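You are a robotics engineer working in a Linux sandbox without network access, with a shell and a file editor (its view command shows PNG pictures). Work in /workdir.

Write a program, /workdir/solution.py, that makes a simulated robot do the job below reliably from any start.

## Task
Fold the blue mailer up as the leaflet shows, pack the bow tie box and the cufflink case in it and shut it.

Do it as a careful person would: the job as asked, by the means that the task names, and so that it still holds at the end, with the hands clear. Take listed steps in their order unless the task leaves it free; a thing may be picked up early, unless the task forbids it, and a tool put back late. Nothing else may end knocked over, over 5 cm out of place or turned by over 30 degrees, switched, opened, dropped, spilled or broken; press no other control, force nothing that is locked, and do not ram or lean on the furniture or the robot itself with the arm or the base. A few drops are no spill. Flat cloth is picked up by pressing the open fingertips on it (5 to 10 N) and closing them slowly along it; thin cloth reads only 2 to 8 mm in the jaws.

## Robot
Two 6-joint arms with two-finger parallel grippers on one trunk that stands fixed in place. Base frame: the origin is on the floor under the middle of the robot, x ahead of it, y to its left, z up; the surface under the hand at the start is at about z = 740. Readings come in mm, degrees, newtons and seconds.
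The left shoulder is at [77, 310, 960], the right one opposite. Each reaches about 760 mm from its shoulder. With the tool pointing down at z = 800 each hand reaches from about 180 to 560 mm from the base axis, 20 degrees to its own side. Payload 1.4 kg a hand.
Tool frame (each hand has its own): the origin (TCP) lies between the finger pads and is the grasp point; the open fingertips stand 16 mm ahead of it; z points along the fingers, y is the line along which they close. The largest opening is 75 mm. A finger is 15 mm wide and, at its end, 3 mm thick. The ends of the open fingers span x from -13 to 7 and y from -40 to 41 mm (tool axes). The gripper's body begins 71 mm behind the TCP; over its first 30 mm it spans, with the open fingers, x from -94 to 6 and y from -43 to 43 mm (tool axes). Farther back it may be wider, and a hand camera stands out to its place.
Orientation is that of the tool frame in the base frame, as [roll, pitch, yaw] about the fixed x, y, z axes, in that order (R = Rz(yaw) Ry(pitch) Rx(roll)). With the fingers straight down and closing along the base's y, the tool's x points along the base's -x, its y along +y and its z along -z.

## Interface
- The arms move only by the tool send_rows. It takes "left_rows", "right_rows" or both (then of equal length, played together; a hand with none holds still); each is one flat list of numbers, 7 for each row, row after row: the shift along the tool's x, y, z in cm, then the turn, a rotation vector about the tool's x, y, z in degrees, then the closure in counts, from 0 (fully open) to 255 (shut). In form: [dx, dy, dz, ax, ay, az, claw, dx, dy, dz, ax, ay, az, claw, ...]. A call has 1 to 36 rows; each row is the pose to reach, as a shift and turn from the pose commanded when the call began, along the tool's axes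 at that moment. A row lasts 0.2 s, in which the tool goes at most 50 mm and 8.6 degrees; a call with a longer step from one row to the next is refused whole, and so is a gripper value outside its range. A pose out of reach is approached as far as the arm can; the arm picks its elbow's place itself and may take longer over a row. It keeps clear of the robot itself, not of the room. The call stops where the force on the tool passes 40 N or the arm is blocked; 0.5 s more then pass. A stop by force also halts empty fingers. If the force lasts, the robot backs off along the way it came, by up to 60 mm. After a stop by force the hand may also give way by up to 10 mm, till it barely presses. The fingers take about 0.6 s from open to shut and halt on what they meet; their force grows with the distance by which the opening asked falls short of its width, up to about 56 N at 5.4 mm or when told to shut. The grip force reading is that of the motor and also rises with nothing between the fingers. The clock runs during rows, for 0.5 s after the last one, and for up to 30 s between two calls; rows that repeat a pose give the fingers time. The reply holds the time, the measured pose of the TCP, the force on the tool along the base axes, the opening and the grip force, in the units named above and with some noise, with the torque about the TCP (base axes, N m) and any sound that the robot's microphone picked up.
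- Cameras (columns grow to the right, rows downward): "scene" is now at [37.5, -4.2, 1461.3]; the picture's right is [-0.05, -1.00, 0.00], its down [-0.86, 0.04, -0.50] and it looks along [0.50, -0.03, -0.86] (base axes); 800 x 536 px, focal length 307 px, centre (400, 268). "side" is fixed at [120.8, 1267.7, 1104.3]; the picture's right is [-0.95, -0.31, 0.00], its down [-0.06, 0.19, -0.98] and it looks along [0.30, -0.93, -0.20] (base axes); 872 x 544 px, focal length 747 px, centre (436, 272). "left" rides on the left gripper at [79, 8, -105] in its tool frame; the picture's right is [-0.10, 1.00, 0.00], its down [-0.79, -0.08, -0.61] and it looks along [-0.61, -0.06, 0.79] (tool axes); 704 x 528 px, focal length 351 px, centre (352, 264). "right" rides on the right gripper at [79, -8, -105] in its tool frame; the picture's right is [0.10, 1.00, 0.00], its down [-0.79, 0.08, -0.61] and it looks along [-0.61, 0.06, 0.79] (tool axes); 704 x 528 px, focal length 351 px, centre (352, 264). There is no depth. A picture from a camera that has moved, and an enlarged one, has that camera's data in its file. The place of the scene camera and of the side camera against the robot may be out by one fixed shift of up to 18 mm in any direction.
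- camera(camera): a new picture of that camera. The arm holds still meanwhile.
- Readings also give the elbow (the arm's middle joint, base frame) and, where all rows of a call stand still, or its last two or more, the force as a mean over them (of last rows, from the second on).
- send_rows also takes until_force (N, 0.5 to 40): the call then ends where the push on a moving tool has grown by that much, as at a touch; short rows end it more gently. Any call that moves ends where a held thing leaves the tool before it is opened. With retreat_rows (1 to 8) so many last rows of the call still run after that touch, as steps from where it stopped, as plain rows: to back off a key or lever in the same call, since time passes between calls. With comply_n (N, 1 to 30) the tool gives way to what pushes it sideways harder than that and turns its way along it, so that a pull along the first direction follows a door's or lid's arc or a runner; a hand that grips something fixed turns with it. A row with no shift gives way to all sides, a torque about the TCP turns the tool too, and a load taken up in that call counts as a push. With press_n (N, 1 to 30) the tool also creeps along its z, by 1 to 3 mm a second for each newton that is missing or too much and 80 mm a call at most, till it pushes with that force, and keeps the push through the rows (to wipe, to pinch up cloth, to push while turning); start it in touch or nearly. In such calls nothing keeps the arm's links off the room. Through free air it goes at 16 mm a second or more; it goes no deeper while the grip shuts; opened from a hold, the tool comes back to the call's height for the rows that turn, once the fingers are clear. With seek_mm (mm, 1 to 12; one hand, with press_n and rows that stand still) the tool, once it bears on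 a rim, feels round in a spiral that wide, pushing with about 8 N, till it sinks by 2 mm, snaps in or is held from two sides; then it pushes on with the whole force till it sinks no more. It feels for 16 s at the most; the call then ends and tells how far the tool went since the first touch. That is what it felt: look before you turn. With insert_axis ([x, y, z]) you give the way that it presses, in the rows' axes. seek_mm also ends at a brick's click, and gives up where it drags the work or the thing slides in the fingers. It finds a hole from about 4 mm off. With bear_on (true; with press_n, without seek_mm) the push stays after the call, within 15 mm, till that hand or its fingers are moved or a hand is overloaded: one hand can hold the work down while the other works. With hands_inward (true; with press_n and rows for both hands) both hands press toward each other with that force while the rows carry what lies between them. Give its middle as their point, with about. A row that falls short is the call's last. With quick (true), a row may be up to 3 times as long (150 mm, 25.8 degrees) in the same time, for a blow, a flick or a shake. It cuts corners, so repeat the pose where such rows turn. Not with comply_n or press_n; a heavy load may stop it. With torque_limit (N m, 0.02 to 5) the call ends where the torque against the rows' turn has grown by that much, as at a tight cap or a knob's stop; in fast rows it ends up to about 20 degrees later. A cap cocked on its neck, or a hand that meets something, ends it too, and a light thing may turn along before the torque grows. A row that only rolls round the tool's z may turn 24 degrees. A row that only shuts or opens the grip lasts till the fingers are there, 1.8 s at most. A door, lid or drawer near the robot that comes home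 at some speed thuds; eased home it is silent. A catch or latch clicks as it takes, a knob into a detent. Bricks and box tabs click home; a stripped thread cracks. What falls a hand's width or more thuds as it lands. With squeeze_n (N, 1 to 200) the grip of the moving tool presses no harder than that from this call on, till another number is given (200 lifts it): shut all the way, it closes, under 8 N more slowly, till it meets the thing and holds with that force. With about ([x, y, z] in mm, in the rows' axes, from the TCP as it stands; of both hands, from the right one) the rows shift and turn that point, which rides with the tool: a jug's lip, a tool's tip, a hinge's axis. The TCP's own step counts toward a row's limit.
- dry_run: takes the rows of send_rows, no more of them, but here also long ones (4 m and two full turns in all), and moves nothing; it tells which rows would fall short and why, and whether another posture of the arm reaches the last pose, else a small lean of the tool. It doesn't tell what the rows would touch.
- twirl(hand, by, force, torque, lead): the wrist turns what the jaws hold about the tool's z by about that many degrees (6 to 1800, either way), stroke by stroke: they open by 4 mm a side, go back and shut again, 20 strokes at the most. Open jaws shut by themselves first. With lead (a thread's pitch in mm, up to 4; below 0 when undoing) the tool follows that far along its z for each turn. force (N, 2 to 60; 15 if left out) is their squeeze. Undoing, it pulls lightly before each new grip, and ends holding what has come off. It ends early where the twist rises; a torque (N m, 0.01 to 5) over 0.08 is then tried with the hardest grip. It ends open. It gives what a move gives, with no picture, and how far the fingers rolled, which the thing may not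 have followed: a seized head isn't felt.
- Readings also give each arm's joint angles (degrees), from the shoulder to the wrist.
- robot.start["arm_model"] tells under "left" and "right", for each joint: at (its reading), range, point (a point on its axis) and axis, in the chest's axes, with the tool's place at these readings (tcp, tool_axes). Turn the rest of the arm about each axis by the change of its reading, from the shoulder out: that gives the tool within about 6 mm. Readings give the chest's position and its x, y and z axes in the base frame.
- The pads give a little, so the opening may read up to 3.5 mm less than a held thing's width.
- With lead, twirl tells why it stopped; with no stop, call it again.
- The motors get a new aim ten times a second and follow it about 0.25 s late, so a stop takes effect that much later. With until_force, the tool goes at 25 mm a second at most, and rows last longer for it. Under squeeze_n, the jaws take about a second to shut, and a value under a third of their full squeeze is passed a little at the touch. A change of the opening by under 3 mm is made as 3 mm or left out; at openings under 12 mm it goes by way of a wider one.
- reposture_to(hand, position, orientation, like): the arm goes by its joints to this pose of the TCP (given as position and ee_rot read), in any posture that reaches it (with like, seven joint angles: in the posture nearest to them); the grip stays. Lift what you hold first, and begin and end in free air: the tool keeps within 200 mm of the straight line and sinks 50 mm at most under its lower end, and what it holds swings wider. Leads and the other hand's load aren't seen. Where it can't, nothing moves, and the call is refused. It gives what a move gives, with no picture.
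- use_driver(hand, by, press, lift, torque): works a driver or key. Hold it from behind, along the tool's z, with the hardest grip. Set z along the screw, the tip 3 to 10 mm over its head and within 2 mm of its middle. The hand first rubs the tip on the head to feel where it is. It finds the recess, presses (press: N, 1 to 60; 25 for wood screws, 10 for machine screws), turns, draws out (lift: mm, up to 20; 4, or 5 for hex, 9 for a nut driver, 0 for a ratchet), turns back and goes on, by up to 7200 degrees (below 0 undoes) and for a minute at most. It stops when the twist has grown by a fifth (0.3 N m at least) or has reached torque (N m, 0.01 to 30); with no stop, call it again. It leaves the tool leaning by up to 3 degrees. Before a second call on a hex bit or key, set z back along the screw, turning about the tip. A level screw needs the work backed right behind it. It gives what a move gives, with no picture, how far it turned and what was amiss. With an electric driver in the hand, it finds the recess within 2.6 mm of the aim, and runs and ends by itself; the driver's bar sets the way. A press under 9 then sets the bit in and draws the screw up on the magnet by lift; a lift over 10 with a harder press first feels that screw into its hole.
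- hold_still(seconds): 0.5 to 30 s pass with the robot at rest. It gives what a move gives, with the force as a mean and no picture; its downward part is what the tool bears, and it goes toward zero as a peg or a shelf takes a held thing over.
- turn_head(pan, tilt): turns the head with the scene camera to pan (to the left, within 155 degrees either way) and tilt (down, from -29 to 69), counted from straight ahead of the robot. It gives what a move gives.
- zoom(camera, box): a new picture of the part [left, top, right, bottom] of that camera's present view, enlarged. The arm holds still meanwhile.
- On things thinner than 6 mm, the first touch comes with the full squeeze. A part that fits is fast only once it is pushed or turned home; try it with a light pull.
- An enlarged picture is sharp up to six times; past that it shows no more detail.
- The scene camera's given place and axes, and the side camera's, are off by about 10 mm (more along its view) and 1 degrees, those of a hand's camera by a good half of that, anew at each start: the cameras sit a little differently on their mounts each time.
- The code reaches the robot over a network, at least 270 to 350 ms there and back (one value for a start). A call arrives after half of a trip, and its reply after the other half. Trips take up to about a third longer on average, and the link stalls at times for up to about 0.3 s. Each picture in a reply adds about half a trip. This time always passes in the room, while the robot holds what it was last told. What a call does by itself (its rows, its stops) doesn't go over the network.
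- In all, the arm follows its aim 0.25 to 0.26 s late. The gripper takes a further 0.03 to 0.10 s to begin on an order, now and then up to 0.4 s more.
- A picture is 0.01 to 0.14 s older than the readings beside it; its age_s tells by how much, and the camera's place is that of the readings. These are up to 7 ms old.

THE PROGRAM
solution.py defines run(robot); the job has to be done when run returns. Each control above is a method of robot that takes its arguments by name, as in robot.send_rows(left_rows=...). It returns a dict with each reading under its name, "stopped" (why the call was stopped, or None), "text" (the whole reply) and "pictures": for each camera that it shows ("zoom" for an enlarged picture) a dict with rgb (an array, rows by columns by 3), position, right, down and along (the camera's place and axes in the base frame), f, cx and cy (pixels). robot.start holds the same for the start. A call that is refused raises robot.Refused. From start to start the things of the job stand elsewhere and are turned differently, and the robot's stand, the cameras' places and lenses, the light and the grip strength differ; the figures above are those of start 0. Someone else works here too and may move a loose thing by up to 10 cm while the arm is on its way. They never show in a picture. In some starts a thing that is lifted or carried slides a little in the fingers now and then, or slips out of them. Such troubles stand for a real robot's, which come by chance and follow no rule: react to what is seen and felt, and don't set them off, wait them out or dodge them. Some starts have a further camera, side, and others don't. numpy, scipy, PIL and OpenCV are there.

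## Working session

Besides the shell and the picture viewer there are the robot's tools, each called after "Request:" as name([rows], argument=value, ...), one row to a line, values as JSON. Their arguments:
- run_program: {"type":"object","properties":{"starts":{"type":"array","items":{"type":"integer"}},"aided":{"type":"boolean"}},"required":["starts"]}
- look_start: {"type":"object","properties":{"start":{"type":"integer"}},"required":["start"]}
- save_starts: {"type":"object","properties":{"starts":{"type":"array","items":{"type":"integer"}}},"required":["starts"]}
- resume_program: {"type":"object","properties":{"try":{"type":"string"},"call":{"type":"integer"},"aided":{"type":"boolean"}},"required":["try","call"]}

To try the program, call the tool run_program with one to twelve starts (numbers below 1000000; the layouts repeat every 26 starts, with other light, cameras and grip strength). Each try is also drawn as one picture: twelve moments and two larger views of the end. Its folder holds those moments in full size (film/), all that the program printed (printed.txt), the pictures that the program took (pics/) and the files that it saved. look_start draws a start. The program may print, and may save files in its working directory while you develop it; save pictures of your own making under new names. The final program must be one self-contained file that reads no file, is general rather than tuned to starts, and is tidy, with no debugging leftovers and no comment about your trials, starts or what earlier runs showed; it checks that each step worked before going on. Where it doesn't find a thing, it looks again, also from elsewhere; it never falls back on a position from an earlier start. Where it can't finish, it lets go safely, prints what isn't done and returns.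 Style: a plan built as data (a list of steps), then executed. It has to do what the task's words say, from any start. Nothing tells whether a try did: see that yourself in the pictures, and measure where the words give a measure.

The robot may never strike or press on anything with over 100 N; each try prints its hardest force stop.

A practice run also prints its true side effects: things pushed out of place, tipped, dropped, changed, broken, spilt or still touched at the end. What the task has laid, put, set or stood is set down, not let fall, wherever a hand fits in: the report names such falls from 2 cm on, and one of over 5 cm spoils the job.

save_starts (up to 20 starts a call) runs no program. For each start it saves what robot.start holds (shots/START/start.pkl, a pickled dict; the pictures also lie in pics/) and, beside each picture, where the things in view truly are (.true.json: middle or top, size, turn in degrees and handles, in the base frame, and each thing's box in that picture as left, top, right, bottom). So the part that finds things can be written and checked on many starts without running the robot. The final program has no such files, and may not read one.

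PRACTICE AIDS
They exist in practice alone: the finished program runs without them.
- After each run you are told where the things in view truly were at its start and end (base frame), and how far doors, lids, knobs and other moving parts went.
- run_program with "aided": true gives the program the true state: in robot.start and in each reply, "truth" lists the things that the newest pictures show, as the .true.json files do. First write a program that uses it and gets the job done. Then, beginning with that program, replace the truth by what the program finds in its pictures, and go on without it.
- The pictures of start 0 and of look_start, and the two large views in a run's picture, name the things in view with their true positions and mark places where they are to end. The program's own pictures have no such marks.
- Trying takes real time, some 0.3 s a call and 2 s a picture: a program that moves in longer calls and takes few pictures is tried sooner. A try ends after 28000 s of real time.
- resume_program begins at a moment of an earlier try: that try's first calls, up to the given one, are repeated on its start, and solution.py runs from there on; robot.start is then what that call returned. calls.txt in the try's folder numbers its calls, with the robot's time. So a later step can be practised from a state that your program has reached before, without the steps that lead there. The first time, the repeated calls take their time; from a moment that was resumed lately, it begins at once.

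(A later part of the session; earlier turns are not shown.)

```bash
cd /workdir && cat src/1_geom.py src/3_motion.py
```

```text
"""Fold the blue mailer, pack the bow tie box and the cufflink case in it and shut it.

Lengths are in mm, angles in degrees, forces in newtons. The mailer's own frame has its origin
on the table under the middle of the floor panel, u along the floor and v toward the lid.
"""
from collections import namedtuple

import cv2
import numpy as np
from scipy.ndimage import map_coordinates
from scipy.spatial.transform import Rotation

TABLE = 740.0
CARD = 3.0
LEFT, RIGHT = -1, 1
SIDES = (LEFT, RIGHT)


class Setback(Exception):
    """A step did not have its effect."""


# ---------------------------------------------------------------- geometry

def vec(*values):
    return np.array(values, float)


X, Y, Z = np.eye(3)


def sin(angle):
    return np.sin(np.radians(angle))


def cos(angle):
    return np.cos(np.radians(angle))


def wrap(angle, period=360):
    return (angle + period / 2) % period - period / 2


def unit(v):
    return v / (np.linalg.norm(v, axis=-1, keepdims=True) + 1e-12)


def turn(rotvec):
    """The matrix of a rotation vector."""
    return cv2.Rodrigues(np.radians(rotvec))[0]


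def rotvec(matrix):
    return Rotation.from_matrix(matrix).as_rotvec(degrees=True)


def tool_axes(along, camera_side):
    """Tool axes with the fingers along one direction and the hand camera toward another."""
    z = unit(vec(*along))
    x = unit(vec(*camera_side) - z * np.dot(camera_side, z))
    return np.column_stack([x, np.cross(z, x), z])


def solve(residuals, x, mean, sigma, scale, rounds=3):
    """Gauss-Newton with a Cauchy loss on the residuals and a normal prior on x."""
    x = np.array(x, float)
    for _ in range(rounds):
        r = residuals(x)
        slopes = np.column_stack([(residuals(x + d) - r) / 0.02 for d in 0.02 * np.eye(len(x))])
        weighted = slopes.T / (scale ** 2 + r ** 2)
        prior = 1 / np.square(sigma)
        x -= np.linalg.solve(weighted @ slopes + np.diag(prior), weighted @ r + prior * (x - mean))
    return x


# ---------------------------------------------------------------- the arm's kinematics

JOINT_MIN = vec(-148, -88, 2, -88, 2, -113)
JOINT_MAX = vec(173, 118, 175, 85, 178, 113)
LINKS = [vec(20, 0, 0), vec(0, 0, 264), vec(-60, 0, 245), vec(0, 0, 74), vec(0, 0, 0),
         vec(44, 0, 182.3)]
TCP_TO_TIP = vec(0, 0, 16)


def shoulder(side):
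    return vec(60, -300 * side, 960)


def forward(side, joints):
    """The fingertip's place, the tool's axes, and each joint's place and axis."""
    place, axes, hinges = shoulder(side), np.eye(3), []
    for axis, angle, link in zip((side * Z, Y, Y, Y, side * X, side * Z),
                                 joints - vec(0, 0, 0, 0, 90, 0), LINKS):
        hinges.append((place, axes @ axis))
        axes = axes @ turn(axis * angle)
        place = place + axes @ link
    return place, axes, hinges


def inverse(side, tip, axes):
    """The joint angles for a fingertip pose, or None if the arm cannot take it."""
    wrist = tip - axes @ LINKS[5] - shoulder(side)
    swing = np.degrees(np.arctan2(wrist[1], wrist[0]))
    local = turn(-swing * Z) @ axes
    lean = -np.degrees(np.arcsin(local[1, 2]))
    pitch = np.degrees(np.arctan2(local[0, 2], local[2, 2])) % 360
    rest = turn(-lean * X) @ turn(-pitch * Y) @ local
    roll = np.degrees(np.arctan2(rest[1, 0], rest[0, 0]))
    out = np.hypot(*wrist[:2]) - LINKS[0][0] - LINKS[3][2] * sin(pitch)
    up = wrist[2] - LINKS[3][2] * cos(pitch)
    upper, fore = LINKS[1][2], np.linalg.norm(LINKS[2])
    bend = (out ** 2 + up ** 2 - upper ** 2 - fore ** 2) / (2 * upper * fore)
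    if abs(bend) > 0.985:
        return None
    lift = np.degrees(np.arctan2(out, up)
                      - np.arctan2(fore * np.sqrt(1 - bend ** 2), upper + fore * bend))
    elbow = np.degrees(np.arccos(bend) + np.arctan2(-LINKS[2][0], LINKS[2][2]))
    joints = vec(side * swing, lift, elbow, pitch - lift - elbow, 90 + side * lean, side * roll)
    return joints if np.all((joints > JOINT_MIN) & (joints < JOINT_MAX)) else None


# ---------------------------------------------------------------- the mailer

Panel = namedtuple('Panel', 'parent hinge outward outline')


def blank_panels():
    """The panels of the flat blank, parents first. Paired ones are named (name, side)."""
    def across(*half):
        return list(half) + [(-u, v) for u, v in reversed(half)]

    def along(*half):
        return list(half) + [(u, -v) for u, v in reversed(half)]

    def panel(parent, hinge, outward, outline):
        outline = np.array(outline, float)
        if cv2.contourArea(outline.astype(np.float32), oriented=True) < 0:
            outline = outline[::-1]
        return Panel(parent, hinge * outward + CARD / 2 * Z, outward, outline)

    panels = {
        'floor': panel(None, 0, Y, across((98.2, -59), (98.2, 59))),
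        'front': panel('floor', 59, -Y, across((95, -126), (95, -59))),
        'back': panel('floor', 59, Y, across((95, 59), (95, 126))),
        'lid': panel('back', 126, Y, across((87, 126), (87, 240.6))),
        'tuck': panel('lid', 240.6, Y, across((82, 240.6), (82, 281), (76, 296), (62, 301.5))),
    }
    ear = [(95, 61.5), (144, 61.5), (149, 67), (149, 108), (124.5, 122), (95, 124)]
    wing = [(87, 129), (104, 133.5), (117, 142), (127, 153), (144, 178), (144, 213.5), (87, 234)]
    for s in SIDES:
        for name, parent, hinge, outline in (
                ('front ear', 'front', 95, [(u, -v) for u, v in ear]),
                ('back ear', 'back', 95, ear),
                ('wing', 'lid', 87, wing),
                ('outer', 'floor', 98.2, along((98.2, 60.5), (165.3, 60.5))),
                ('top', ('outer', s), 165.3, along((165.3, 56), (172, 56))),
                ('inner', ('top', s), 172, along((172, 56), (236, 53)))):
            panels[name, s] = panel(parent, hinge, s * X, [(s * u, v) for u, v in outline])
    return panels


PANELS = blank_panels()
PLACE = ('x', 'y', 'yaw')


class Body:
    """Something that stands on the table; its state holds x, y, yaw and any crease angles."""

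    def __init__(self, state):
        self.state = dict(state)

    def __getitem__(self, key):
        return self.state.get(key, 0.0)

    def but(self, changes):
        return type(self)({**self.state, **dict(changes)})

    @property
    def origin(self):
        return vec(self['x'], self['y'], TABLE)

    @property
    def axes(self):
        return turn(self['yaw'] * Z)

    def world(self, point):
        return self.origin + np.asarray(point, float) @ self.axes.T

    def local(self, point):
        return (point - self.origin) @ self.axes


class Mailer(Body):
    def frames(self):
        """For each panel, the turn and shift that take the flat blank to its place."""
        frames = {'floor': (self.axes, self.origin)}
        for name, panel in PANELS.items():
            if panel.parent:
                axes, origin = frames[panel.parent]
                fold = turn(self[name] * vec(panel.outward[1], -panel.outward[0], 0))
                frames[name] = axes @ fold, origin + axes @ (panel.hinge - fold @ panel.hinge)
        return frames


# ---------------------------------------------------------------- motion

OPEN = 75.0
JOINT_STIFFNESS = np.radians(vec(80, 80, 80, 20, 20, 20)) * 1000  # N mm for each degree
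JOINT_FRICTION = vec(0.3, 0.7, 0.55, 0.3, 0.42, 0.48)  # degrees by which a joint trails


class Goal(namedtuple('Goal', 'tip axes opening force lever step swing')):
    """A fingertip pose in the base frame, and the force to exert at `lever` from the tip.

    It is reached at `step` mm a row, in a straight line or, with `swing`, joint by joint.
    """

    def but(self, shift=0, **changes):
        return self._replace(tip=self.tip + shift, **changes)

    def back(self, distance, **changes):
        return self.but(-distance * self.axes[:, 2], **changes)


def goal(tip, axes, opening=0.0, force=(0, 0, 0), lever=(0, 0, 0), step=30, swing=False):
    return Goal(vec(*tip), axes, opening, vec(*force), vec(*lever), step, swing)


def clears_stand(pose):
    """Whether the hand camera and the wrist keep off the robot's own stand."""
    camera, wrist = pose.tip + pose.axes @ vec(79, 0, -121), pose.tip - pose.axes @ LINKS[5]
    return (camera[0] > 208 or camera[2] > 895) and wrist[0] > 190


Move = namedtuple('Move', 'paths free options')


def move(paths, **options):
    """One call's worth of motion: a list of goals for each hand that takes part."""
    return Move(paths, False, options)


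def hover(paths, **options):
    """A move that ends in free air, where the arms' sag can be learnt."""
    return Move(paths, True, options)


class Arm:
    """Turns goals into rows, making up for the soft joints and their friction."""

    def __init__(self, side, reply):
        self.side, self.name = side, 'left' if side == LEFT else 'right'
        self.model = Kinematics(side)
        self.sag, self.slack = np.zeros(6), np.zeros(6)
        self.read(reply)
        self.opening = OPEN
        self.give_in()

    def read(self, reply):
        self.joints = np.delete(reply[self.name + '_joint angles'], 2).astype(float)
        self.width = reply[self.name + '_grip_width']
        self.push = vec(*reply.get(self.name + '_mean force', reply[self.name + '_force']))

    def give_in(self):
        """Takes the place where the arm stands as the one commanded."""
        self.aim, self.sent = self.joints.copy(), self.joints.copy()
        self.strain = np.zeros(6)
        self.force, self.lever = np.zeros((2, 3))

    @property
    def tip(self):
        return self.model.pose(self.joints)[0]

    def here(self, **changes):
        """The goal that was last aimed at."""
        return goal(*self.model.pose(self.aim), self.opening, self.force, self.lever).but(**changes)

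    def reaches(self, *goals):
        return all(clears_stand(g) and self.model.joints(g.tip, g.axes) is not None for g in goals)

    def solve(self, tip, axes):
        joints = self.model.joints(tip, axes)
        if joints is None:
            raise Setback(f'the {self.name} arm cannot reach {np.round(tip)}')
        return joints

    def rows_needed(self, start, end):
        a, b = self.solve(start.tip, start.axes), self.solve(end.tip, end.axes)
        poses = [self.model.pose(a + (b - a) * k / 6) for k in range(7)] if end.swing \
            else [start[:2], end[:2]]
        way = sum(np.linalg.norm(q[0] - p[0]) for p, q in zip(poses, poses[1:]))
        angle = sum(np.linalg.norm(rotvec(p[1].T @ q[1])) for p, q in zip(poses, poses[1:]))
        return int(np.ceil(max(way / end.step, angle / min(7, end.step / 2), 0.1,
                               np.linalg.norm(end.force - start.force) / 9)))

    def between(self, start, end, share):
        if end.swing:
            a, b = self.solve(start.tip, start.axes), self.solve(end.tip, end.axes)
            joints = a + (b - a) * share
        else:
            joints = self.solve(start.tip + (end.tip - start.tip) * share,
                                start.axes @ turn(share * rotvec(start.axes.T @ end.axes)))
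        return (joints, start.force + (end.force - start.force) * share,
                start.lever + (end.lever - start.lever) * share, end.opening)

    def command(self, joints, force, lever, opening):
        """The joint angles to ask for so that the arm gets to these and exerts the force."""
        tip, _, hinges = forward(self.side, joints)
        torque = vec(*(np.cross(axis, tip + lever - place) @ force for place, axis in hinges))
        self.slack = np.clip(self.slack + (joints - self.aim) / 0.2, -1, 1)
        self.aim, self.force, self.lever, self.opening = joints, force, lever, opening
        return (joints + self.sag + self.strain + self.slack * JOINT_FRICTION
                + torque / JOINT_STIFFNESS)

    def tcp(self, joints):
        tip, axes, _ = forward(self.side, joints)
        return tip - axes @ TCP_TO_TIP, axes

    def stride(self, a, b):
        """The step between two commands, as a share of the longest that a row may take."""
        (p, turned), (q, axes) = self.tcp(a), self.tcp(b)
        return max(np.linalg.norm(q - p) / 48, np.linalg.norm(rotvec(turned.T @ axes)) / 8.2)

    def row(self, joints, opening):
        (origin, frame), (place, axes) = self.tcp(self.sent), self.tcp(joints)
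        return [float(value) for value in (*((place - origin) @ frame / 10),
                                           *rotvec(frame.T @ axes),
                                           round(255 * (1 - opening / OPEN)))]


class Rig:
    """The two arms and the cameras."""

    def __init__(self, robot):
        self.robot = robot
        self.arms = {side: Arm(side, robot.start) for side in SIDES}
        self.overview = None

    def read(self, reply):
        for arm in self.arms.values():
            arm.read(reply)
        return reply

    def move(self, paths, rest=0, may_slip=False, firm=False, **options):
        """Takes each hand through its list of goals; hands keep time goal by goal.

        What the arms fall short of a firm move's end is made up for in the next firm move.
        """
        arms = [self.arms[side] for side in paths]
        starts, plan = [arm.here() for arm in arms], []
        for index in range(max(map(len, paths.values()))):
            ends = [path[min(index, len(path) - 1)] for path in paths.values()]
            count = max(arm.rows_needed(a, b) for arm, a, b in zip(arms, starts, ends))
            plan += [[arm.between(a, b, (k + 1) / count) for arm, a, b in zip(arms, starts, ends)]
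                     for k in range(count)]
            starts = ends
        rows, last = [], [arm.sent for arm in arms]
        for index, states in enumerate(plan + plan[-1:] * rest):
            for arm in () if firm else arms:
                arm.strain *= 1 - 1 / max(min(len(plan), 4) - index, 1)
            asked = [arm.command(*state) for arm, state in zip(arms, states)]
            count = 1 + int(max(arm.stride(a, b) for arm, a, b in zip(arms, last, asked)))
            rows += [[(a + (b - a) * (k + 1) / count, arm.opening)
                      for arm, a, b in zip(arms, last, asked)] for k in range(count)]
            last = asked
        for first in range(0, len(rows), 36):
            batch = rows[first:first + 36]
            reply = self.read(self.robot.send_rows(**options, **{
                arm.name + '_rows': [value for row in batch for value in arm.row(*row[k])]
                for k, arm in enumerate(arms)}))
            for arm, (joints, _) in zip(arms, batch[-1]):
                arm.sent = joints
            stopped = reply['stopped'] or 'out of reach' in reply['text'] and 'out of reach'
            if stopped:
                for arm in arms:
                    arm.give_in()
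                if may_slip and 'left the tool' in stopped:
                    break
                raise Setback(f'a move was stopped: {stopped}')
        for arm in arms if firm else ():
            arm.strain = np.clip(arm.strain + 0.8 * (arm.aim - arm.joints), -5, 5)
        return reply

    def play(self, *moves):
        for paths, free, options in moves:
            self.move(paths, **options)
            for side in paths if free else ():
                arm = self.arms[side]
                arm.sag += np.clip(0.6 * (arm.aim - arm.joints), -0.3, 0.3)

    def can_play(self, moves):
        return all(self.arms[side].reaches(*path) for m in moves for side, path in m.paths.items())

    def play_first(self, candidates):
        """Plays the first list of moves that the arms can follow."""
        for moves in candidates:
            if self.can_play(moves):
                return self.play(*moves)
        raise Setback('the work is out of reach')

    def pin_down(self, side, target):
        """Goes to a goal by an absolute order, which makes the commanded pose known exactly."""
        arm = self.arms[side]
        joints = arm.solve(target.tip, target.axes)
        place, axes = arm.tcp(joints)
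        angles = Rotation.from_matrix(axes).as_euler('xyz', degrees=True)
        self.read(self.robot.reposture_to(hand=arm.name, position=place.tolist(),
                                          orientation=angles.tolist()))
        arm.aim, arm.sent, arm.force = joints, joints, np.zeros(3)

    def scene(self):
        """The scene camera's whole view."""
        picture = self.robot.camera(camera='scene')['pictures']['scene']
        self.overview = View(picture, self.overview and self.overview.camera)
        return self.overview

    def closeup(self, point, radius):
        """The scene camera's enlarged view round a point."""
        view = self.overview
        half = vec(1.3, 0.87) * radius * view.focal / np.linalg.norm(point - view.camera.place)
        middle = np.clip(view.project(point), half, view.size - half)
        box = [int(round(value)) for value in (*(middle - half), *(middle + half))]
        return View(self.robot.zoom(camera='scene', box=box)['pictures']['zoom'], view.camera)

    def snapshot(self, side):
        """A hand camera's picture, with the joint readings and the camera's nominal mount."""
        arm = self.arms[side]
        view = View(self.robot.camera(camera=arm.name)['pictures'][arm.name])
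        tip, axes, _ = forward(side, arm.joints)
        mount = Camera((view.camera.place - tip) @ axes, axes.T @ view.camera.axes)
        return Snapshot(view, arm.joints, mount)
```

```bash
cd /workdir && cat src/4_job.py; cat dev/dbg.py dev/x.py dev/mk.py dev/show.sh
```

```text
# ---------------------------------------------------------------- the job

UPRIGHT = tool_axes(-Z, -X)
CREEP_ROWS = 60  # a crease held for 12 s keeps about 0.6 of its fold
HUB = vec(0, 50, 0)
DRAG_SPOTS = [(vec(*a, CARD), vec(*b, CARD)) for a, b in (
    ((-140, 0), (140, 0)), ((0, -90), (0, 190)), ((-118, -90), (118, 90)), ((118, -90), (-118, 90)))]


def outward(side):
    """The base direction toward an arm's own side."""
    return -side * Y


def leaning(side, sideways, ahead=0.0, camera=-X):
    """Tool axes pointing down, the hand leaning to its own side and back toward the robot."""
    return tool_axes(-Z - outward(side) * np.tan(np.radians(sideways))
                     + X * np.tan(np.radians(ahead)), camera)


def slanted(out, tilt, camera, lean=0.0):
    """Tool axes pointing down, the hand tilted toward `out` and leaning toward its camera."""
    return tool_axes((-out * sin(tilt) - Z * cos(tilt)) * cos(lean) - camera * sin(lean), camera)


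class Workbench:
    """What the robot knows of the table, and the ways of looking and moving about."""

    def __init__(self, robot):
        self.rig = Rig(robot)
        self.arms = self.rig.arms
        self.mailer, self.items, self.edge = None, {}, None

    def note(self, *words):
        self.rig.robot.log(*words)

    def at(self, point, hand, finger=None, **how):
        """A goal given in the mailer's frame, for the fingertip on the side `finger` if named."""
        axes = self.mailer.axes
        if finger is not None:
            how['lever'] = hand[:, 1] * np.sign(hand[:, 1] @ finger) * how['opening'] / 2
            point = point - how['lever']
        for key in ('force', 'lever'):
            how[key] = axes @ how.get(key, np.zeros(3))
        return goal(self.mailer.world(point), axes @ hand, **how)

    def on(self, panel, angles, point, hand, **how):
        """A goal given on the flat blank, carried along by a panel at these angles."""
        axes, origin = self.mailer.but(angles).frames()[panel]
        return goal(origin + axes @ point, axes @ hand, **how)

    def spot(self, panel, radius, angles, shift=0.0):
        """A point `radius` from a panel's crease, were the creases at these angles, and the way
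        in which folding moves it. Both are in the mailer's frame."""
        axes, origin = self.mailer.but(angles).frames()[panel]
        point = origin + axes @ (PANELS[panel].hinge + radius * PANELS[panel].outward + shift)
        return self.mailer.local(point), axes[:, 2] @ self.mailer.axes

    def push(self, panel, radius, angles, hand, force=0.0, shift=0.0, step=15, **how):
        """The goal at which a fingertip holds a panel, from its outer face, at these angles."""
        point, way = self.spot(panel, radius, angles, shift)
        return self.at(point - CARD * way, hand, force=force * way, step=step, **how)

    def aside(self, side, **how):
        """Where a hand waits, out of the scene camera's view of the work."""
        how.setdefault('opening', self.arms[side].opening)
        return goal(vec(290, 0, TABLE + 170) + 400 * outward(side), UPRIGHT, step=45, swing=True,
                    **how)

    def survey(self):
        for side in SIDES:
            self.rig.pin_down(side, self.aside(side).but(vec(-30, 0, 20) + 80 * outward(side)))
        self.rig.robot.turn_head(pan=0, tilt=62)
        view = self.rig.scene()
        self.edge = find_table_edge(view)
        self.mailer = search_blank(view)
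        view = self.rig.closeup(self.mailer.world((0, 70, 0)), 330)
        self.mailer, _ = fit_rigid(view, self.mailer, BLANK, blue_ends, (25, 15, 10))
        seen = sight_blank(view, self.mailer, view.camera, self.mailer.origin, (12, 8, 5, 3, 3))
        if len(seen.points) < 0.55 * len(BLANK.points):
            raise Setback('the flat mailer cannot be made out')
        self.rig.overview.camera = seen.camera

    def see_blank(self):
        """Finds the flat blank anew; returns how far it lies from where it was thought to."""
        before = self.mailer
        for _ in range(2):
            view = self.rig.closeup(self.mailer.world((0, 70, 0)), 330)
            self.mailer, share = fit_rigid(view, self.mailer, BLANK, blue_ends, (25, 12, 6, 4))
            if share > 0.55:
                return np.linalg.norm(self.mailer.world(BLANK.points)
                                      - before.world(BLANK.points), axis=1).max()
            self.mailer = search_blank(self.rig.scene())
        raise Setback('the flat mailer cannot be made out')

    def calibrate(self, side):
        """Learns the arm's errors from hand camera pictures of the flat blank."""
        middle = self.mailer.world((0, 40, 0))
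        middle = vec(np.clip(middle[0], 380, 450), np.clip(middle[1], -80, 80), TABLE)
        away = outward(side)
        poses = [(vec(-30, 0, 130) + 150 * away, leaning(side, 10, 0)),
                 (vec(-90, 0, 70) + 40 * away, leaning(side, 5, 28)),
                 (vec(-20, 0, 60) - 10 * away, leaning(side, 30, 12)),
                 (vec(-80, 0, 100) + 70 * away, leaning(side, 0, -10, -X - 0.6 * away)),
                 (vec(20, 0, 60) + 130 * away, leaning(side, 25, 5, away)),
                 (vec(-40, 0, 70) + 200 * away, leaning(side, 40, 0, away - X))]
        snapshots = []
        self.see_blank()
        for offset, axes in poses:
            pose = goal(middle + offset, axes, OPEN, step=45, swing=True)
            if self.arms[side].reaches(pose):
                self.rig.play(hover({side: [pose]}, rest=1))
                snapshots.append(self.rig.snapshot(side))
        self.rig.play(hover({side: [self.aside(side)]}))
        if self.see_blank() > 2:
            raise Setback('the mailer was moved while it served as a target')
        self.arms[side].model = calibrate_arm(side, snapshots, self.mailer)

    def drag_stroke(self, spots, end, spin):
        """Both fingertips' paths for sliding the blank's hub to `end` while turning it."""
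        def pose(share):
            body = self.mailer.but({'yaw': self.mailer['yaw'] + spin * share})
            hub = self.mailer.world(HUB) * (1 - share) + end * share
            return body.but(zip('xy', hub - body.axes @ HUB))

        paths = {}
        for side, spot in zip(SIDES, sorted(spots, key=lambda p: -pose(0.5).world(p)[1])):
            tips = [pose(k / 8).world(spot) for k in range(10)]
            on = [goal(a, leaning(side, 22, 15), force=5 * unit(b - a) - 6 * Z, step=15)
                  for a, b in zip(tips, tips[1:])]
            first, last = (g.but(force=np.zeros(3), step=30) for g in (on[0], on[-1]))
            paths[side] = [first.but(50 * Z, step=45, swing=True), first.but(10 * Z),
                           first.but(step=8), first.but(force=-6 * Z), *on, on[-1],
                           last.but(force=-4 * Z), last.but(5 * Z, step=8), last.but(50 * Z)]
        feasible = all(self.arms[side].reaches(*path)
                       and min(g.tip[0] for g in path) > max(self.edge + 25, 250)
                       for side, path in paths.items())
        apart = min(a.tip[1] - b.tip[1] for a, b in zip(paths[LEFT], paths[RIGHT]))
        return (apart if feasible else 0), paths, pose(1)

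    def drag_blank(self, x, y, yaw):
        """Slides the flat blank to a place under two fingertips, stroke by stroke."""
        end = Mailer({'x': x, 'y': y, 'yaw': yaw}).world(HUB)
        for _ in range(7):
            spin = wrap(yaw - self.mailer['yaw'])
            if np.linalg.norm(end - self.mailer.world(HUB)) < 20 and abs(spin) < 7:
                return
            for limit in (75, 55, 35, 15, 0):
                stroke = np.clip(1.1 * spin, -limit, limit)
                apart, paths, result = max((self.drag_stroke(spots, end, stroke)
                                            for spots in DRAG_SPOTS), key=lambda s: s[0])
                if apart > 150:
                    break
            else:
                raise Setback('the blank cannot be reached with both hands')
            self.rig.play(hover({side: path + [self.aside(side, opening=0)]
                                 for side, path in paths.items()}))
            self.mailer = result
            self.see_blank()
        raise Setback('the blank does not follow the fingers')

    def peel(self, side, panel, length, camera, shift, lean, span=OPEN, squeeze=14, top=44):
        """Bends up a flap that lies flat.

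        One fingertip pins the card behind the crease, the other one bears on the flap's edge,
        and the hand rolls over the first.
        """
        hinge, out = PANELS[panel].hinge + shift + 5 * sin(lean) * Z, PANELS[panel].outward
        pin = hinge + (length - span) * out + CARD / 2 * Z

        def fingers(angle=0.0, gap=0.0, lift=0.0, bearing=1.0, opening=span, step=8, **how):
            edge = hinge + out * (length * cos(angle) + CARD / 2 * sin(angle)) \
                + Z * (length * sin(angle) - CARD / 2 * cos(angle))
            line = edge - pin - lift * Z
            along = unit(out * line[2] - Z * (line @ out)) * cos(lean) - camera * sin(lean)
            return self.at(edge - line / 2 + gap * out, tool_axes(along, camera),
                           opening=opening, lever=line / 2 * bearing, step=step, **how)

        beside, load = fingers(gap=8, lift=6), -27 * Z - squeeze / 2.5 * out
        rolled = [fingers(angle, bearing=-1.1, opening=0, force=load, step=12)
                  for angle in np.linspace(5, top, 8)]
        let_go = rolled[-1].but(opening=OPEN)
        clear = fingers(top / 2, step=30).but(45 * Z)
        return [
            hover({side: [beside.but(70 * Z, step=45, swing=True), beside.but(12 * Z, step=30)]}),
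            move({side: [beside, beside.but(force=-3 * Z),
                         fingers(gap=-1, lift=6, force=-3 * Z - 1.5 * out, step=5),
                         fingers(bearing=-0.5, force=-27 * Z)]}),
            move({side: [fingers(bearing=-0.7, opening=0, force=load)] * 4 + rolled},
                 squeeze_n=squeeze, may_slip=True),
            move({side: [let_go, let_go, let_go.but(force=np.zeros(3)), clear]}, squeeze_n=200)]

    def raise_back_wall(self, side, near, lean):
        """Lifts the lid by its tuck flap, then presses the back wall far over and waits."""
        hand = slanted(Y, 50, near, lean)
        holder = self.at(vec(0, -24, CARD), slanted(-Y, 55, near, 7), step=8)

        def wall(radius, angle, force=0.0, step=15):
            return self.push('back', radius, {'back': angle}, hand, force, step=step)

        under = self.at(vec(0, 289, 4), hand, step=10)
        outside = self.at(vec(0, 321, 6), hand, step=20)
        return [
            hover({-side: [holder.but(90 * Z, step=45, swing=True), holder.but(12 * Z, step=30)],
                   side: [outside.but(55 * Z, step=45, swing=True), outside]}),
            move({-side: [holder, holder.but(force=-22 * Z)]}),
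            move({side: [under] + [wall(np.interp(angle, (0, 30), (228, 215)), angle, 1.2, 25)
                                   for angle in range(5, 106, 10)]
                  + [wall(170, 92, 1.5, 20), wall(52, 87, 4, 20)]}),
            move({side: [wall(52, angle, 6 + (angle - 95) / 10, 12)
                         for angle in (95, 110, 125, 135, 145, 155)]}, rest=CREEP_ROWS),
            move({side: [wall(52, angle) for angle in (140, 120, 100, 70)] + [wall(130, 50, step=30)]}),
            move({-side: [holder, holder.but(20 * Z), holder.back(70, step=30).but(40 * Z)]})]

    def raise_front_wall(self, side, near, lean):
        """Swings the front wall up by its faces, then presses it far over and waits.

        The other hand stands behind the back wall, so that the mailer cannot slide off.
        """
        def held(angle, tilt, radius=42, step=12, **how):
            point, _ = self.spot('front', radius, {'front': angle})
            return self.at(point, slanted(-Y, tilt, near, lean), step=step, **how)

        def pressed(angle, force):
            return self.push('front', 50, {'front': angle}, slanted(-Y, -12, near, lean), force,
                             opening=22, finger=-Y, step=12)

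        stop = self.at(vec(0, 65, 12), slanted(Y, 45, near, lean), step=10)
        back = self.mailer.axes @ Y
        under, taken = held(20, 50, 45, opening=36), held(38, 50, force=-3 * Z, step=8)
        free = held(85, 5, 50, opening=36)
        return [
            hover({side: [under.but(-35 * back + 50 * Z, step=45, swing=True),
                          under.but(-35 * back + 3 * Z, step=30)],
                   -side: [stop.but(70 * back + 50 * Z, step=45, swing=True),
                           stop.but(20 * back, step=30)]}),
            move({-side: [stop]}),
            move({side: [under, held(30, 50, opening=20, step=8), taken, taken, taken]}),
            move({side: [held(angle, 90 - angle, force=-8 * Z) for angle in range(45, 106, 10)]}),
            move({side: [pressed(105, 4), pressed(105, 5)]
                  + [pressed(angle, 6 + (angle - 95) / 10) for angle in (115, 125, 135, 145, 152)]},
                 rest=CREEP_ROWS),
            move({side: [pressed(125, 2), pressed(100, 0), free, free.back(60, step=30)],
                  -side: [stop, stop, stop, stop.but(50 * back + 50 * Z, step=30)]})]

    def wall_grip(self, camera, shift, lean):
        """The goal at which a hand has the upright front wall between its shut fingers."""
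        point, _ = self.spot('front', 34, {'front': 87}, shift)
        return self.at(point, slanted(-Y, 3, camera, lean), step=12)

    def take_wall(self, side, grip, press):
        around = grip.but(opening=40)
        return [hover({side: [around.back(40, step=45, swing=True).but(45 * Z),
                              around.back(15, step=30).but(30 * Z)]}),
                move({side: [around, grip.but(opening=14), grip, grip, grip.but(force=-press * Z)]})]

    def leave_wall(self, side, grip):
        around = grip.but(opening=40)
        return [move({side: [grip, around, around, around.back(40, step=30).but(45 * Z)]})]

    def carry_box(self, side, camera, end):
        """Slides the mailer toward a place by its front wall, as far as one grip allows."""
        grip = self.wall_grip(camera, 0 * X, 12)
        point, hand = self.mailer.local(grip.tip), self.mailer.axes.T @ grip.axes
        change = vec(end['x'] - self.mailer['x'], end['y'] - self.mailer['y'],
                     wrap(end['yaw'] - self.mailer['yaw']))
        path, reached = [], self.mailer
        for share in np.linspace(0, 1, 13):
            body = self.mailer.but({key: self.mailer[key] + share * step
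                                    for key, step in zip(PLACE, change)})
            on = goal(body.world(point), body.axes @ hand, force=-2 * Z, step=20)
            if not self.arms[side].reaches(on, on.back(40).but(45 * Z)):
                break
            path, reached = path + [on], body
        if not path:
            return 0, [], reached
        return (len(path), self.take_wall(side, grip, 2) + [move({side: path}, may_slip=True)]
< truncated lines 280-308 >
...t=3),
                move({side: [pressed(85), pressed(75), pressed(72).but(90 * away + 20 * Z, step=30)]})]

    def roll_side(self, side, grip, lean):
        """Rolls a side wall up over the ears and pinches it till its tabs are home.

        The other hand, which holds the front wall, tips the box for a finger to get under.
        """
        out, inner = side * X, ('inner', side)
        pivot, tip = self.mailer.world(-98 * out), turn(self.mailer.axes @ (-5 * side * Y))
        tipped = goal(pivot + tip @ (grip.tip - pivot), tip @ grip.axes, step=8)

        def pressed(outer, top, fold, radius, tilt, opening, force, step=15):
            angles = {('outer', side): outer, ('top', side): top, inner: fold}
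            return self.push(inner, radius, angles, slanted(out, tilt, -Y, lean), force, -12 * Y,
                             step, opening=opening, finger=-out)

        def sweep(*stages):
            stages = np.array(stages, float)
            shares = np.arange(1, 3 * len(stages) - 2) / 3
            return [pressed(*(np.interp(share, range(len(stages)), column) for column in stages.T))
                    for share in shares]

        under = self.at(vec(214 * side, -12, 7), slanted(out, 50, -Y, lean), step=12)
        away = self.mailer.axes @ out
        pinch = self.at(vec(95 * side, -12, 13), slanted(out, 0, -Y, lean), step=10)
        return [
            hover({side: [under.but(45 * away + 60 * Z, step=45, swing=True),
                          under.but(45 * away + 2 * Z, step=30)]}),
            move({-side: [grip, tipped]}, may_slip=True),
            move({side: [under]}),
            move({-side: [grip, grip.but(force=-15 * Z)]}),
            move({side: sweep((6, 0, 2, 40, 50, 0, 0), (22, 6, 8, 40, 50, 0, 1),
                              (45, 15, 16, 40, 42, 24, 1.2), (70, 25, 26, 41, 30, 48, 1.5),
                              (88, 35, 36, 44, 15, 68, 2), (90, 45, 46, 46, 3, 72, 2.5))}),
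            move({side: sweep((90, 45, 46, 46, 3, 72, 2.5), (90, 58, 55, 48, 0, 68, 3),
                              (90, 75, 62, 54, 0, 56, 3), (90, 88, 68, 58, 0, 44, 3))}, rest=2),
            move({side: [pinch.but(-9 * away, opening=30), pinch.but(-5 * away, opening=20),
                         pinch, pinch]}, rest=3),
            move({side: [pinch.but(opening=40)] * 2 + [pinch.back(75, opening=40, step=30)]})]

    def seat_tabs(self, side, inset, lean):
        """Presses on a rolled side wall from above."""
        top = self.at(vec(side * (92 - inset), -6, 71), slanted(-Y, 8, side * X, lean), step=8)
        return [hover({side: [top.but(70 * Z, step=45, swing=True), top.but(12 * Z, step=30)]}),
                move({side: [top, top.but(force=-17 * Z)]}, rest=4),
                move({side: [top, top.but(60 * Z, step=30)]})]

    def wing_grip(self, side, wing, lid, lean=37, **how):
        hand = tool_axes(-Y * cos(lean) - side * X * sin(lean), side * X)
        return self.on(('wing', side), {('wing', side): wing, 'lid': lid},
                       vec(side * 131, 200, CARD / 2), hand, **{'step': 14, **how})

    def fold_wings(self, end):
        """Twists both wings forward at once and draws the lid down by them, into the box."""
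        held = self.wing_grip

        def both(path, kind=move, **options):
            return kind({side: path(side) for side in SIDES}, **options)

        def start(side, **how):
            tip = held(side, self.mailer['wing', side], self.mailer['lid']).tip
            return held(side, 20, 6, **how)._replace(tip=tip)

        return [
            both(lambda s: [start(s, opening=50).back(65, step=45, swing=True),
                            start(s, opening=50).back(35, step=30)], hover),
            both(lambda s: [start(s, opening=50), held(s, 8, 3, opening=25)._replace(axes=start(s).axes)]
                 + [held(s, 20, 6)] * 3),
            both(lambda s: [held(s, wing, 6) for wing in np.linspace(28, 93, 8)]),
            both(lambda s: [held(s, 93, lid) for lid in np.linspace(6, end, 6)] + [held(s, 89, end)])]

    def lower_lid(self, side, lean, lid, end):
        """One hand leaves its wing and presses the lid further down by the tuck flap."""
        def pressed(angle, bend=6, force=0.0):
            return self.push('tuck', 22, {'lid': angle, 'tuck': self.mailer['tuck'] + bend},
                             slanted(-Y, 0, side * X, lean), force, step=12)

        land, away = pressed(lid - 2, 0), self.mailer.axes @ (side * X)
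        return [move({side: self.leave_wing(side, lid)}),
                hover({side: [land.but(150 * away + 50 * Z, step=45, swing=True),
                              land.but(35 * Z, step=30), land.but(15 * Z, step=30)]}),
                move({side: [land]}),
                move({-side: self.leave_wing(-side, lid)}),
                move({side: [pressed(angle, force=angle / 45) for angle in np.linspace(lid, end, 6)]},
                     rest=CREEP_ROWS),
                move({side: [pressed(angle, 0) for angle in np.linspace(end - 8, 28, 5)]
                      + [pressed(28, 0).but(40 * Z, step=30)]})]

    def leave_wing(self, side, lid):
        around = self.wing_grip(side, 89, lid, opening=18)
        return [around, around, around.back(30),
                around.back(30, step=30).but(self.mailer.axes @ (90 * side * X) + 25 * Z)]

    def corner(self, side, lean, lid, tuck, radius, tilt, force, roof=0.0):
        """The goal at which the nearer fingertip holds the tuck flap at these angles, while
        the other finger lies `roof` above the lid."""
        opening = min((radius * sin(tuck) + 2 + roof) / cos(lid - tilt), OPEN)
        point, _ = self.spot('tuck', radius, {'lid': lid, 'tuck': tuck})
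        hinge, _ = self.spot('lid', 0, {})
        at = self.push('tuck', radius, {'lid': lid, 'tuck': tuck}, slanted(-Y, tilt, side * X, lean),
                       step=12, opening=opening, finger=-Y)
        return at.but(force=self.mailer.axes @ unit(hinge - point) * force)

    def shut_lid(self, side, lean, stop_tilt):
        def corner(*stage):
            return self.corner(side, lean, *stage)

        def sweep(start, end):
            stages = np.linspace(start, end, 4)[1:]
            return move({side: [corner(*stage) for stage in stages],
                         -side: [stop.but(force=-0.75 * stage[4] * back) for stage in stages]}, firm=True, may_slip=True)

        def roof(angle, force):
            return self.push('lid', 98, {'lid': angle}, slanted(-Y, 30, side * X, lean), force,
                             step=10, opening=55, finger=Y)

        back, away = self.mailer.axes @ Y, self.mailer.axes @ (side * X)
        stop = self.at(vec(0, 65 + 14 * sin(stop_tilt), 56), slanted(-Y, stop_tilt, -side * X, 40), step=10)
        stages = [(self.mailer['lid'], self.mailer['tuck'], 47, 8, 0, 30), (50, 30, 47, 12, 1.5, 30), (51, 55, 47, 22, 2.5, 25), (51, 80, 47, 33, 3.5, 15),
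                  (50, 100, 46, 42, 4.5, 6), (52, 110, 45, 45, 5, 0), (60, 109, 38, 47, 6, 0),
                  (67, 105, 31, 48, 6, 0), (72, 100, 25, 48, 4, 0)]
        land = corner(*stages[0])
        return [
            hover({side: [land.but(150 * away + 50 * Z, step=45, swing=True), land.but(40 * Z, step=30),
                          land.but(15 * Z, step=30)],
                   -side: [stop.but(-190 * away - 10 * back + 60 * Z, step=45, swing=True),
                           stop.but(-130 * away + 18 * back + 30 * Z, step=30), stop.but(18 * back, step=30)]}),
            move({side: [land, corner(*stages[1])]}),
            move({-side: [stop]}, firm=True),
            *(sweep(a, b) for a, b in zip(stages[1:], stages[2:])),
            move({side: [roof(72, 3), roof(80, 4), roof(91, 5), roof(91, 8)], -side: [stop]}, rest=CREEP_ROWS, may_slip=True),
            move({side: [roof(90, 0), roof(80, 0), roof(60, 0)]}),
            move({side: [roof(60, 0).but(60 * Z, step=30)], -side: [stop.but(10 * back - 100 * away + 60 * Z, step=30)]})]


# ================================================================ development only
import pickle, base64, time
np.set_printoptions(precision=1, suppress=True, linewidth=200)
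class Spy:
    def __init__(s, robot, n=0):
        s.r = robot; s.start = robot.start; s.Refused = robot.Refused; s.n = n; s.f = open('log.txt', 'w'); s.T = {}; s.now = {}; s.snaps = []; s.clock = 0; s.note(robot.start); s.views = []
    def log(s, *a): print('%d/%.0fs' % (s.n, s.clock), *a, file=s.f, flush=True)
    def note(s, r):
        s.clock = r.get('clock', s.clock)
        if r.get('truth'):
            s.now = {t['name'].replace('blue mailer', '').strip(): t for t in r['truth']}; s.T.update(s.now)
        for k in r:
            if not k.startswith(('left', 'right', 'chest', 'head pan', 'taken', 'heard')) and 'times' not in k and k not in ('stopped', 'text', 'clock', 'pictures', 'arm_model', 'truth'): s.log('   KEY', k, str(r[k])[:150])
        s.last = r
        for l in r['text'].split('\n'):
            if l and ':' not in l[:45] and 'taken' not in l and 'times' not in l and 'joints allow' not in l or l.startswith(('stop', 'sound', 'heard')): s.log('   !!', l[:200])
    def __getattr__(s, name):
        def call(**k):
            r = getattr(s.r, name)(**k); s.n += 1; s.note(r); return r
        return call
def short(k): return ''.join(w[0] if w != 'lid' else 'L' for w in k.split())
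def state(job, tag, *sides):
    s = job.rig.robot; m = job.mailer
    t = ' '.join('%s=%.0f' % (short(k), v['now']) for k, v in sorted(s.now.items()) if abs(v.get('now', 0)) > .5 and (not getattr(job, 'only', 0) or short(k) in job.only))
    T = s.now.get('')
    if T: t += ' M%s y%.0f t%s' % (T['centre'], T['yaw'], T['tilt'])
    for side in sides:
        a = job.arms[side]; t = '%s tip%s F%s w%.1f ' % (a.name[0], m.local(a.tip), a.push @ m.axes, a.width) + t
    s.log(tag, t)
def snap(job, tag, cam='scene', at=(0, 30, 40), r=200, view=None):
    s = job.rig.robot; p = job.mailer.world(at)
    if view is not None: v = view
    elif cam == 'scene': v = job.rig.closeup(p, r)
    elif cam == 'side':
        c = View(s.camera(camera='side')['pictures']['side']) if not hasattr(job, 'sideview') else job.sideview; job.sideview = c
        h = vec(1.3, .87) * r * c.focal / np.linalg.norm(p - c.camera.place); m = np.clip(c.project(p), h, c.size - h)
        v = View(s.zoom(camera='side', box=[int(x) for x in (*(m - h), *(m + h))])['pictures']['zoom'])
    else: v = View(s.camera(camera=cam)['pictures'][cam])
    im = cv2.resize(v.rgb[:, :, ::-1], (540, 360), interpolation=cv2.INTER_AREA); im = ((im / 255.) ** 0.7 * 255).astype(np.uint8)
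    cv2.putText(im, tag, (5, 22), 0, 0.7, (0, 255, 255), 2); s.snaps.append(im)
    L = s.snaps + [0 * im] * (-len(s.snaps) % 3)
    cv2.imwrite('snaps.png', np.vstack([np.hstack(L[i:i + 3]) for i in range(0, len(L), 3)]))
    if cam == 'scene': keep(job, tag, v)
    return v
def keep(job, tag, v):
    s = job.rig.robot
    s.views.append(dict(tag=tag, n=s.n, png=cv2.imencode('.png', v.rgb)[1], f=v.focal, cx=v.centre[0] + .5, cy=v.centre[1] + .5, cam=tuple(v.camera), mailer=dict(job.mailer.state), truth=dict(s.now)))
    pickle.dump(s.views, open('views.pkl', 'wb'))
def checkpoint(job, name):
    s = job.rig.robot; o = job.rig.overview
    d = dict(n=s.n, arms={k: dict(vars(a), model=dict(vars(a.model))) for k, a in job.arms.items()}, cam=tuple(o.camera), f=o.focal, c=o.centre, size=o.size,
             mailer=job.mailer.state, items={k: v.state for k, v in job.items.items()},
             rest={k: v for k, v in vars(job).items() if k not in ('rig', 'arms', 'mailer', 'items', 'sideview')})
    pickle.dump(d, open('cp_%s.pkl' % name, 'wb')); s.log('== checkpoint', name)
def play(job, tag, candidates, snaps={}):
    for i, moves in enumerate(candidates):
        if job.rig.can_play(moves): break
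    else: job.rig.robot.log('NONE FEASIBLE', tag); print('NONE FEASIBLE', tag)
    for k, m in enumerate(moves):
        job.rig.play(m)
        if not m.free: state(job, '%s(%d).%d' % (tag, i, k), *m.paths)
        if k in snaps: snap(job, '%s.%d' % (tag, k), *snaps[k])
def true_angles(T):
    out = {}
    for k, v in T.items():
        if 'now' not in v: continue
        w = k.split(); s = {'left': LEFT, 'right': RIGHT}.get(w[0]); n = ' '.join(w[1:] if s else w)
        n = {'front wall': 'front', 'back wall': 'back', 'tuck flap': 'tuck', 'lid wing': 'wing', 'outer wall': 'outer', 'wall top': 'top', 'inner wall': 'inner'}.get(n, n)
        out[(n, s) if s else n] = v['now']
    return out
def see(job, tag, at=(0, 40, 40), r=270):
    s = job.rig.robot
    for p in getattr(job, 'peeks', ()): job.rig.closeup(job.mailer.world(p), 60)
    v = job.rig.closeup(job.mailer.world(at), r)
    m = job.mailer.but(true_angles(s.T))
    if s.now.get(''): T = s.now['']; m = m.but(dict(x=T['centre'][0] + 1, y=T['centre'][1] + 11.5, yaw=T['yaw']))
    job.mailer, share = fit_mailer(v, m, PLACE, (40, 25, 12, 6, 4, 3))
    snap(job, tag, view=v); state(job, '%s: seen %s %.2f' % (tag, vec(*(job.mailer[k] for k in PLACE)), share))
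def begin(robot, cls):
    d = pickle.loads(base64.b64decode(RESUME)) if RESUME else None
    spy = Spy(robot, d['n'] if d else 0)
    if d and 'left_joint angles' not in robot.start: spy.start = spy.hold_still(seconds=0.5)
    job = cls(spy)
    if d:
        for k, a in job.arms.items():
            m = d['arms'][k].pop('model'); vars(a).update(d['arms'][k]); a.strain = np.zeros(6); vars(a.model).update(m)
        job.rig.overview = View(dict(rgb=np.zeros((d['size'][1], d['size'][0], 3), np.uint8), f=d['f'], cx=d['c'][0] + .5, cy=d['c'][1] + .5), Camera(*d['cam']))
        job.mailer = Mailer(d['mailer']); job.items = {k: Body(v) for k, v in d['items'].items()}; vars(job).update(d['rest'])
    return job
def run(robot):
    j=begin(robot,Workbench); log=j.rig.robot.log; j.only=('L','tf','lLw','rLw','fw','bw'); fake=type(robot).__name__=='Fake'
    j.peeks=[(0,20,110)]
    def away(): j.rig.play(hover({s:[j.aside(s)] for s in SIDES}))
    at=('side',(0,0,100),130)
    play(j,'wings',[j.fold_wings(39)])
    play(j,'lower',[j.lower_lid(RIGHT,l,39,72) for l in (25,15,35)],{3:at,4:at,5:at})
    away(); see(j,'lower',r=200); checkpoint(j,'lower')
import sys,glob,base64,pickle
src=''.join(open(f).read() for f in sorted(glob.glob('src/*.py')))
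if len(sys.argv)>1:
    cp=''
    if len(sys.argv)>2:
        run,name=sys.argv[2].split(':'); f=glob.glob(f'runs/{run}*/cp_{name}.pkl')[0]; raw=open(f,'rb').read(); cp=base64.b64encode(raw).decode()
        print('resume',f.split('/')[1],pickle.loads(raw)['n'])
    src+=open('dev/dbg.py').read()+f'RESUME = {cp!r}\n'+open(sys.argv[1]).read()
compile(src,'solution.py','exec'); open('solution.py','w').write(src)
n=${1:-$(ls runs | tail -1 | cut -c1-3)}
rm -f view/s.png; for d in runs/${n}*; do echo $d; cat $d/log.txt; cp $d/snaps.png view/s.png 2>/dev/null; tail -4 $d/printed.txt | cut -c1-300; done
```

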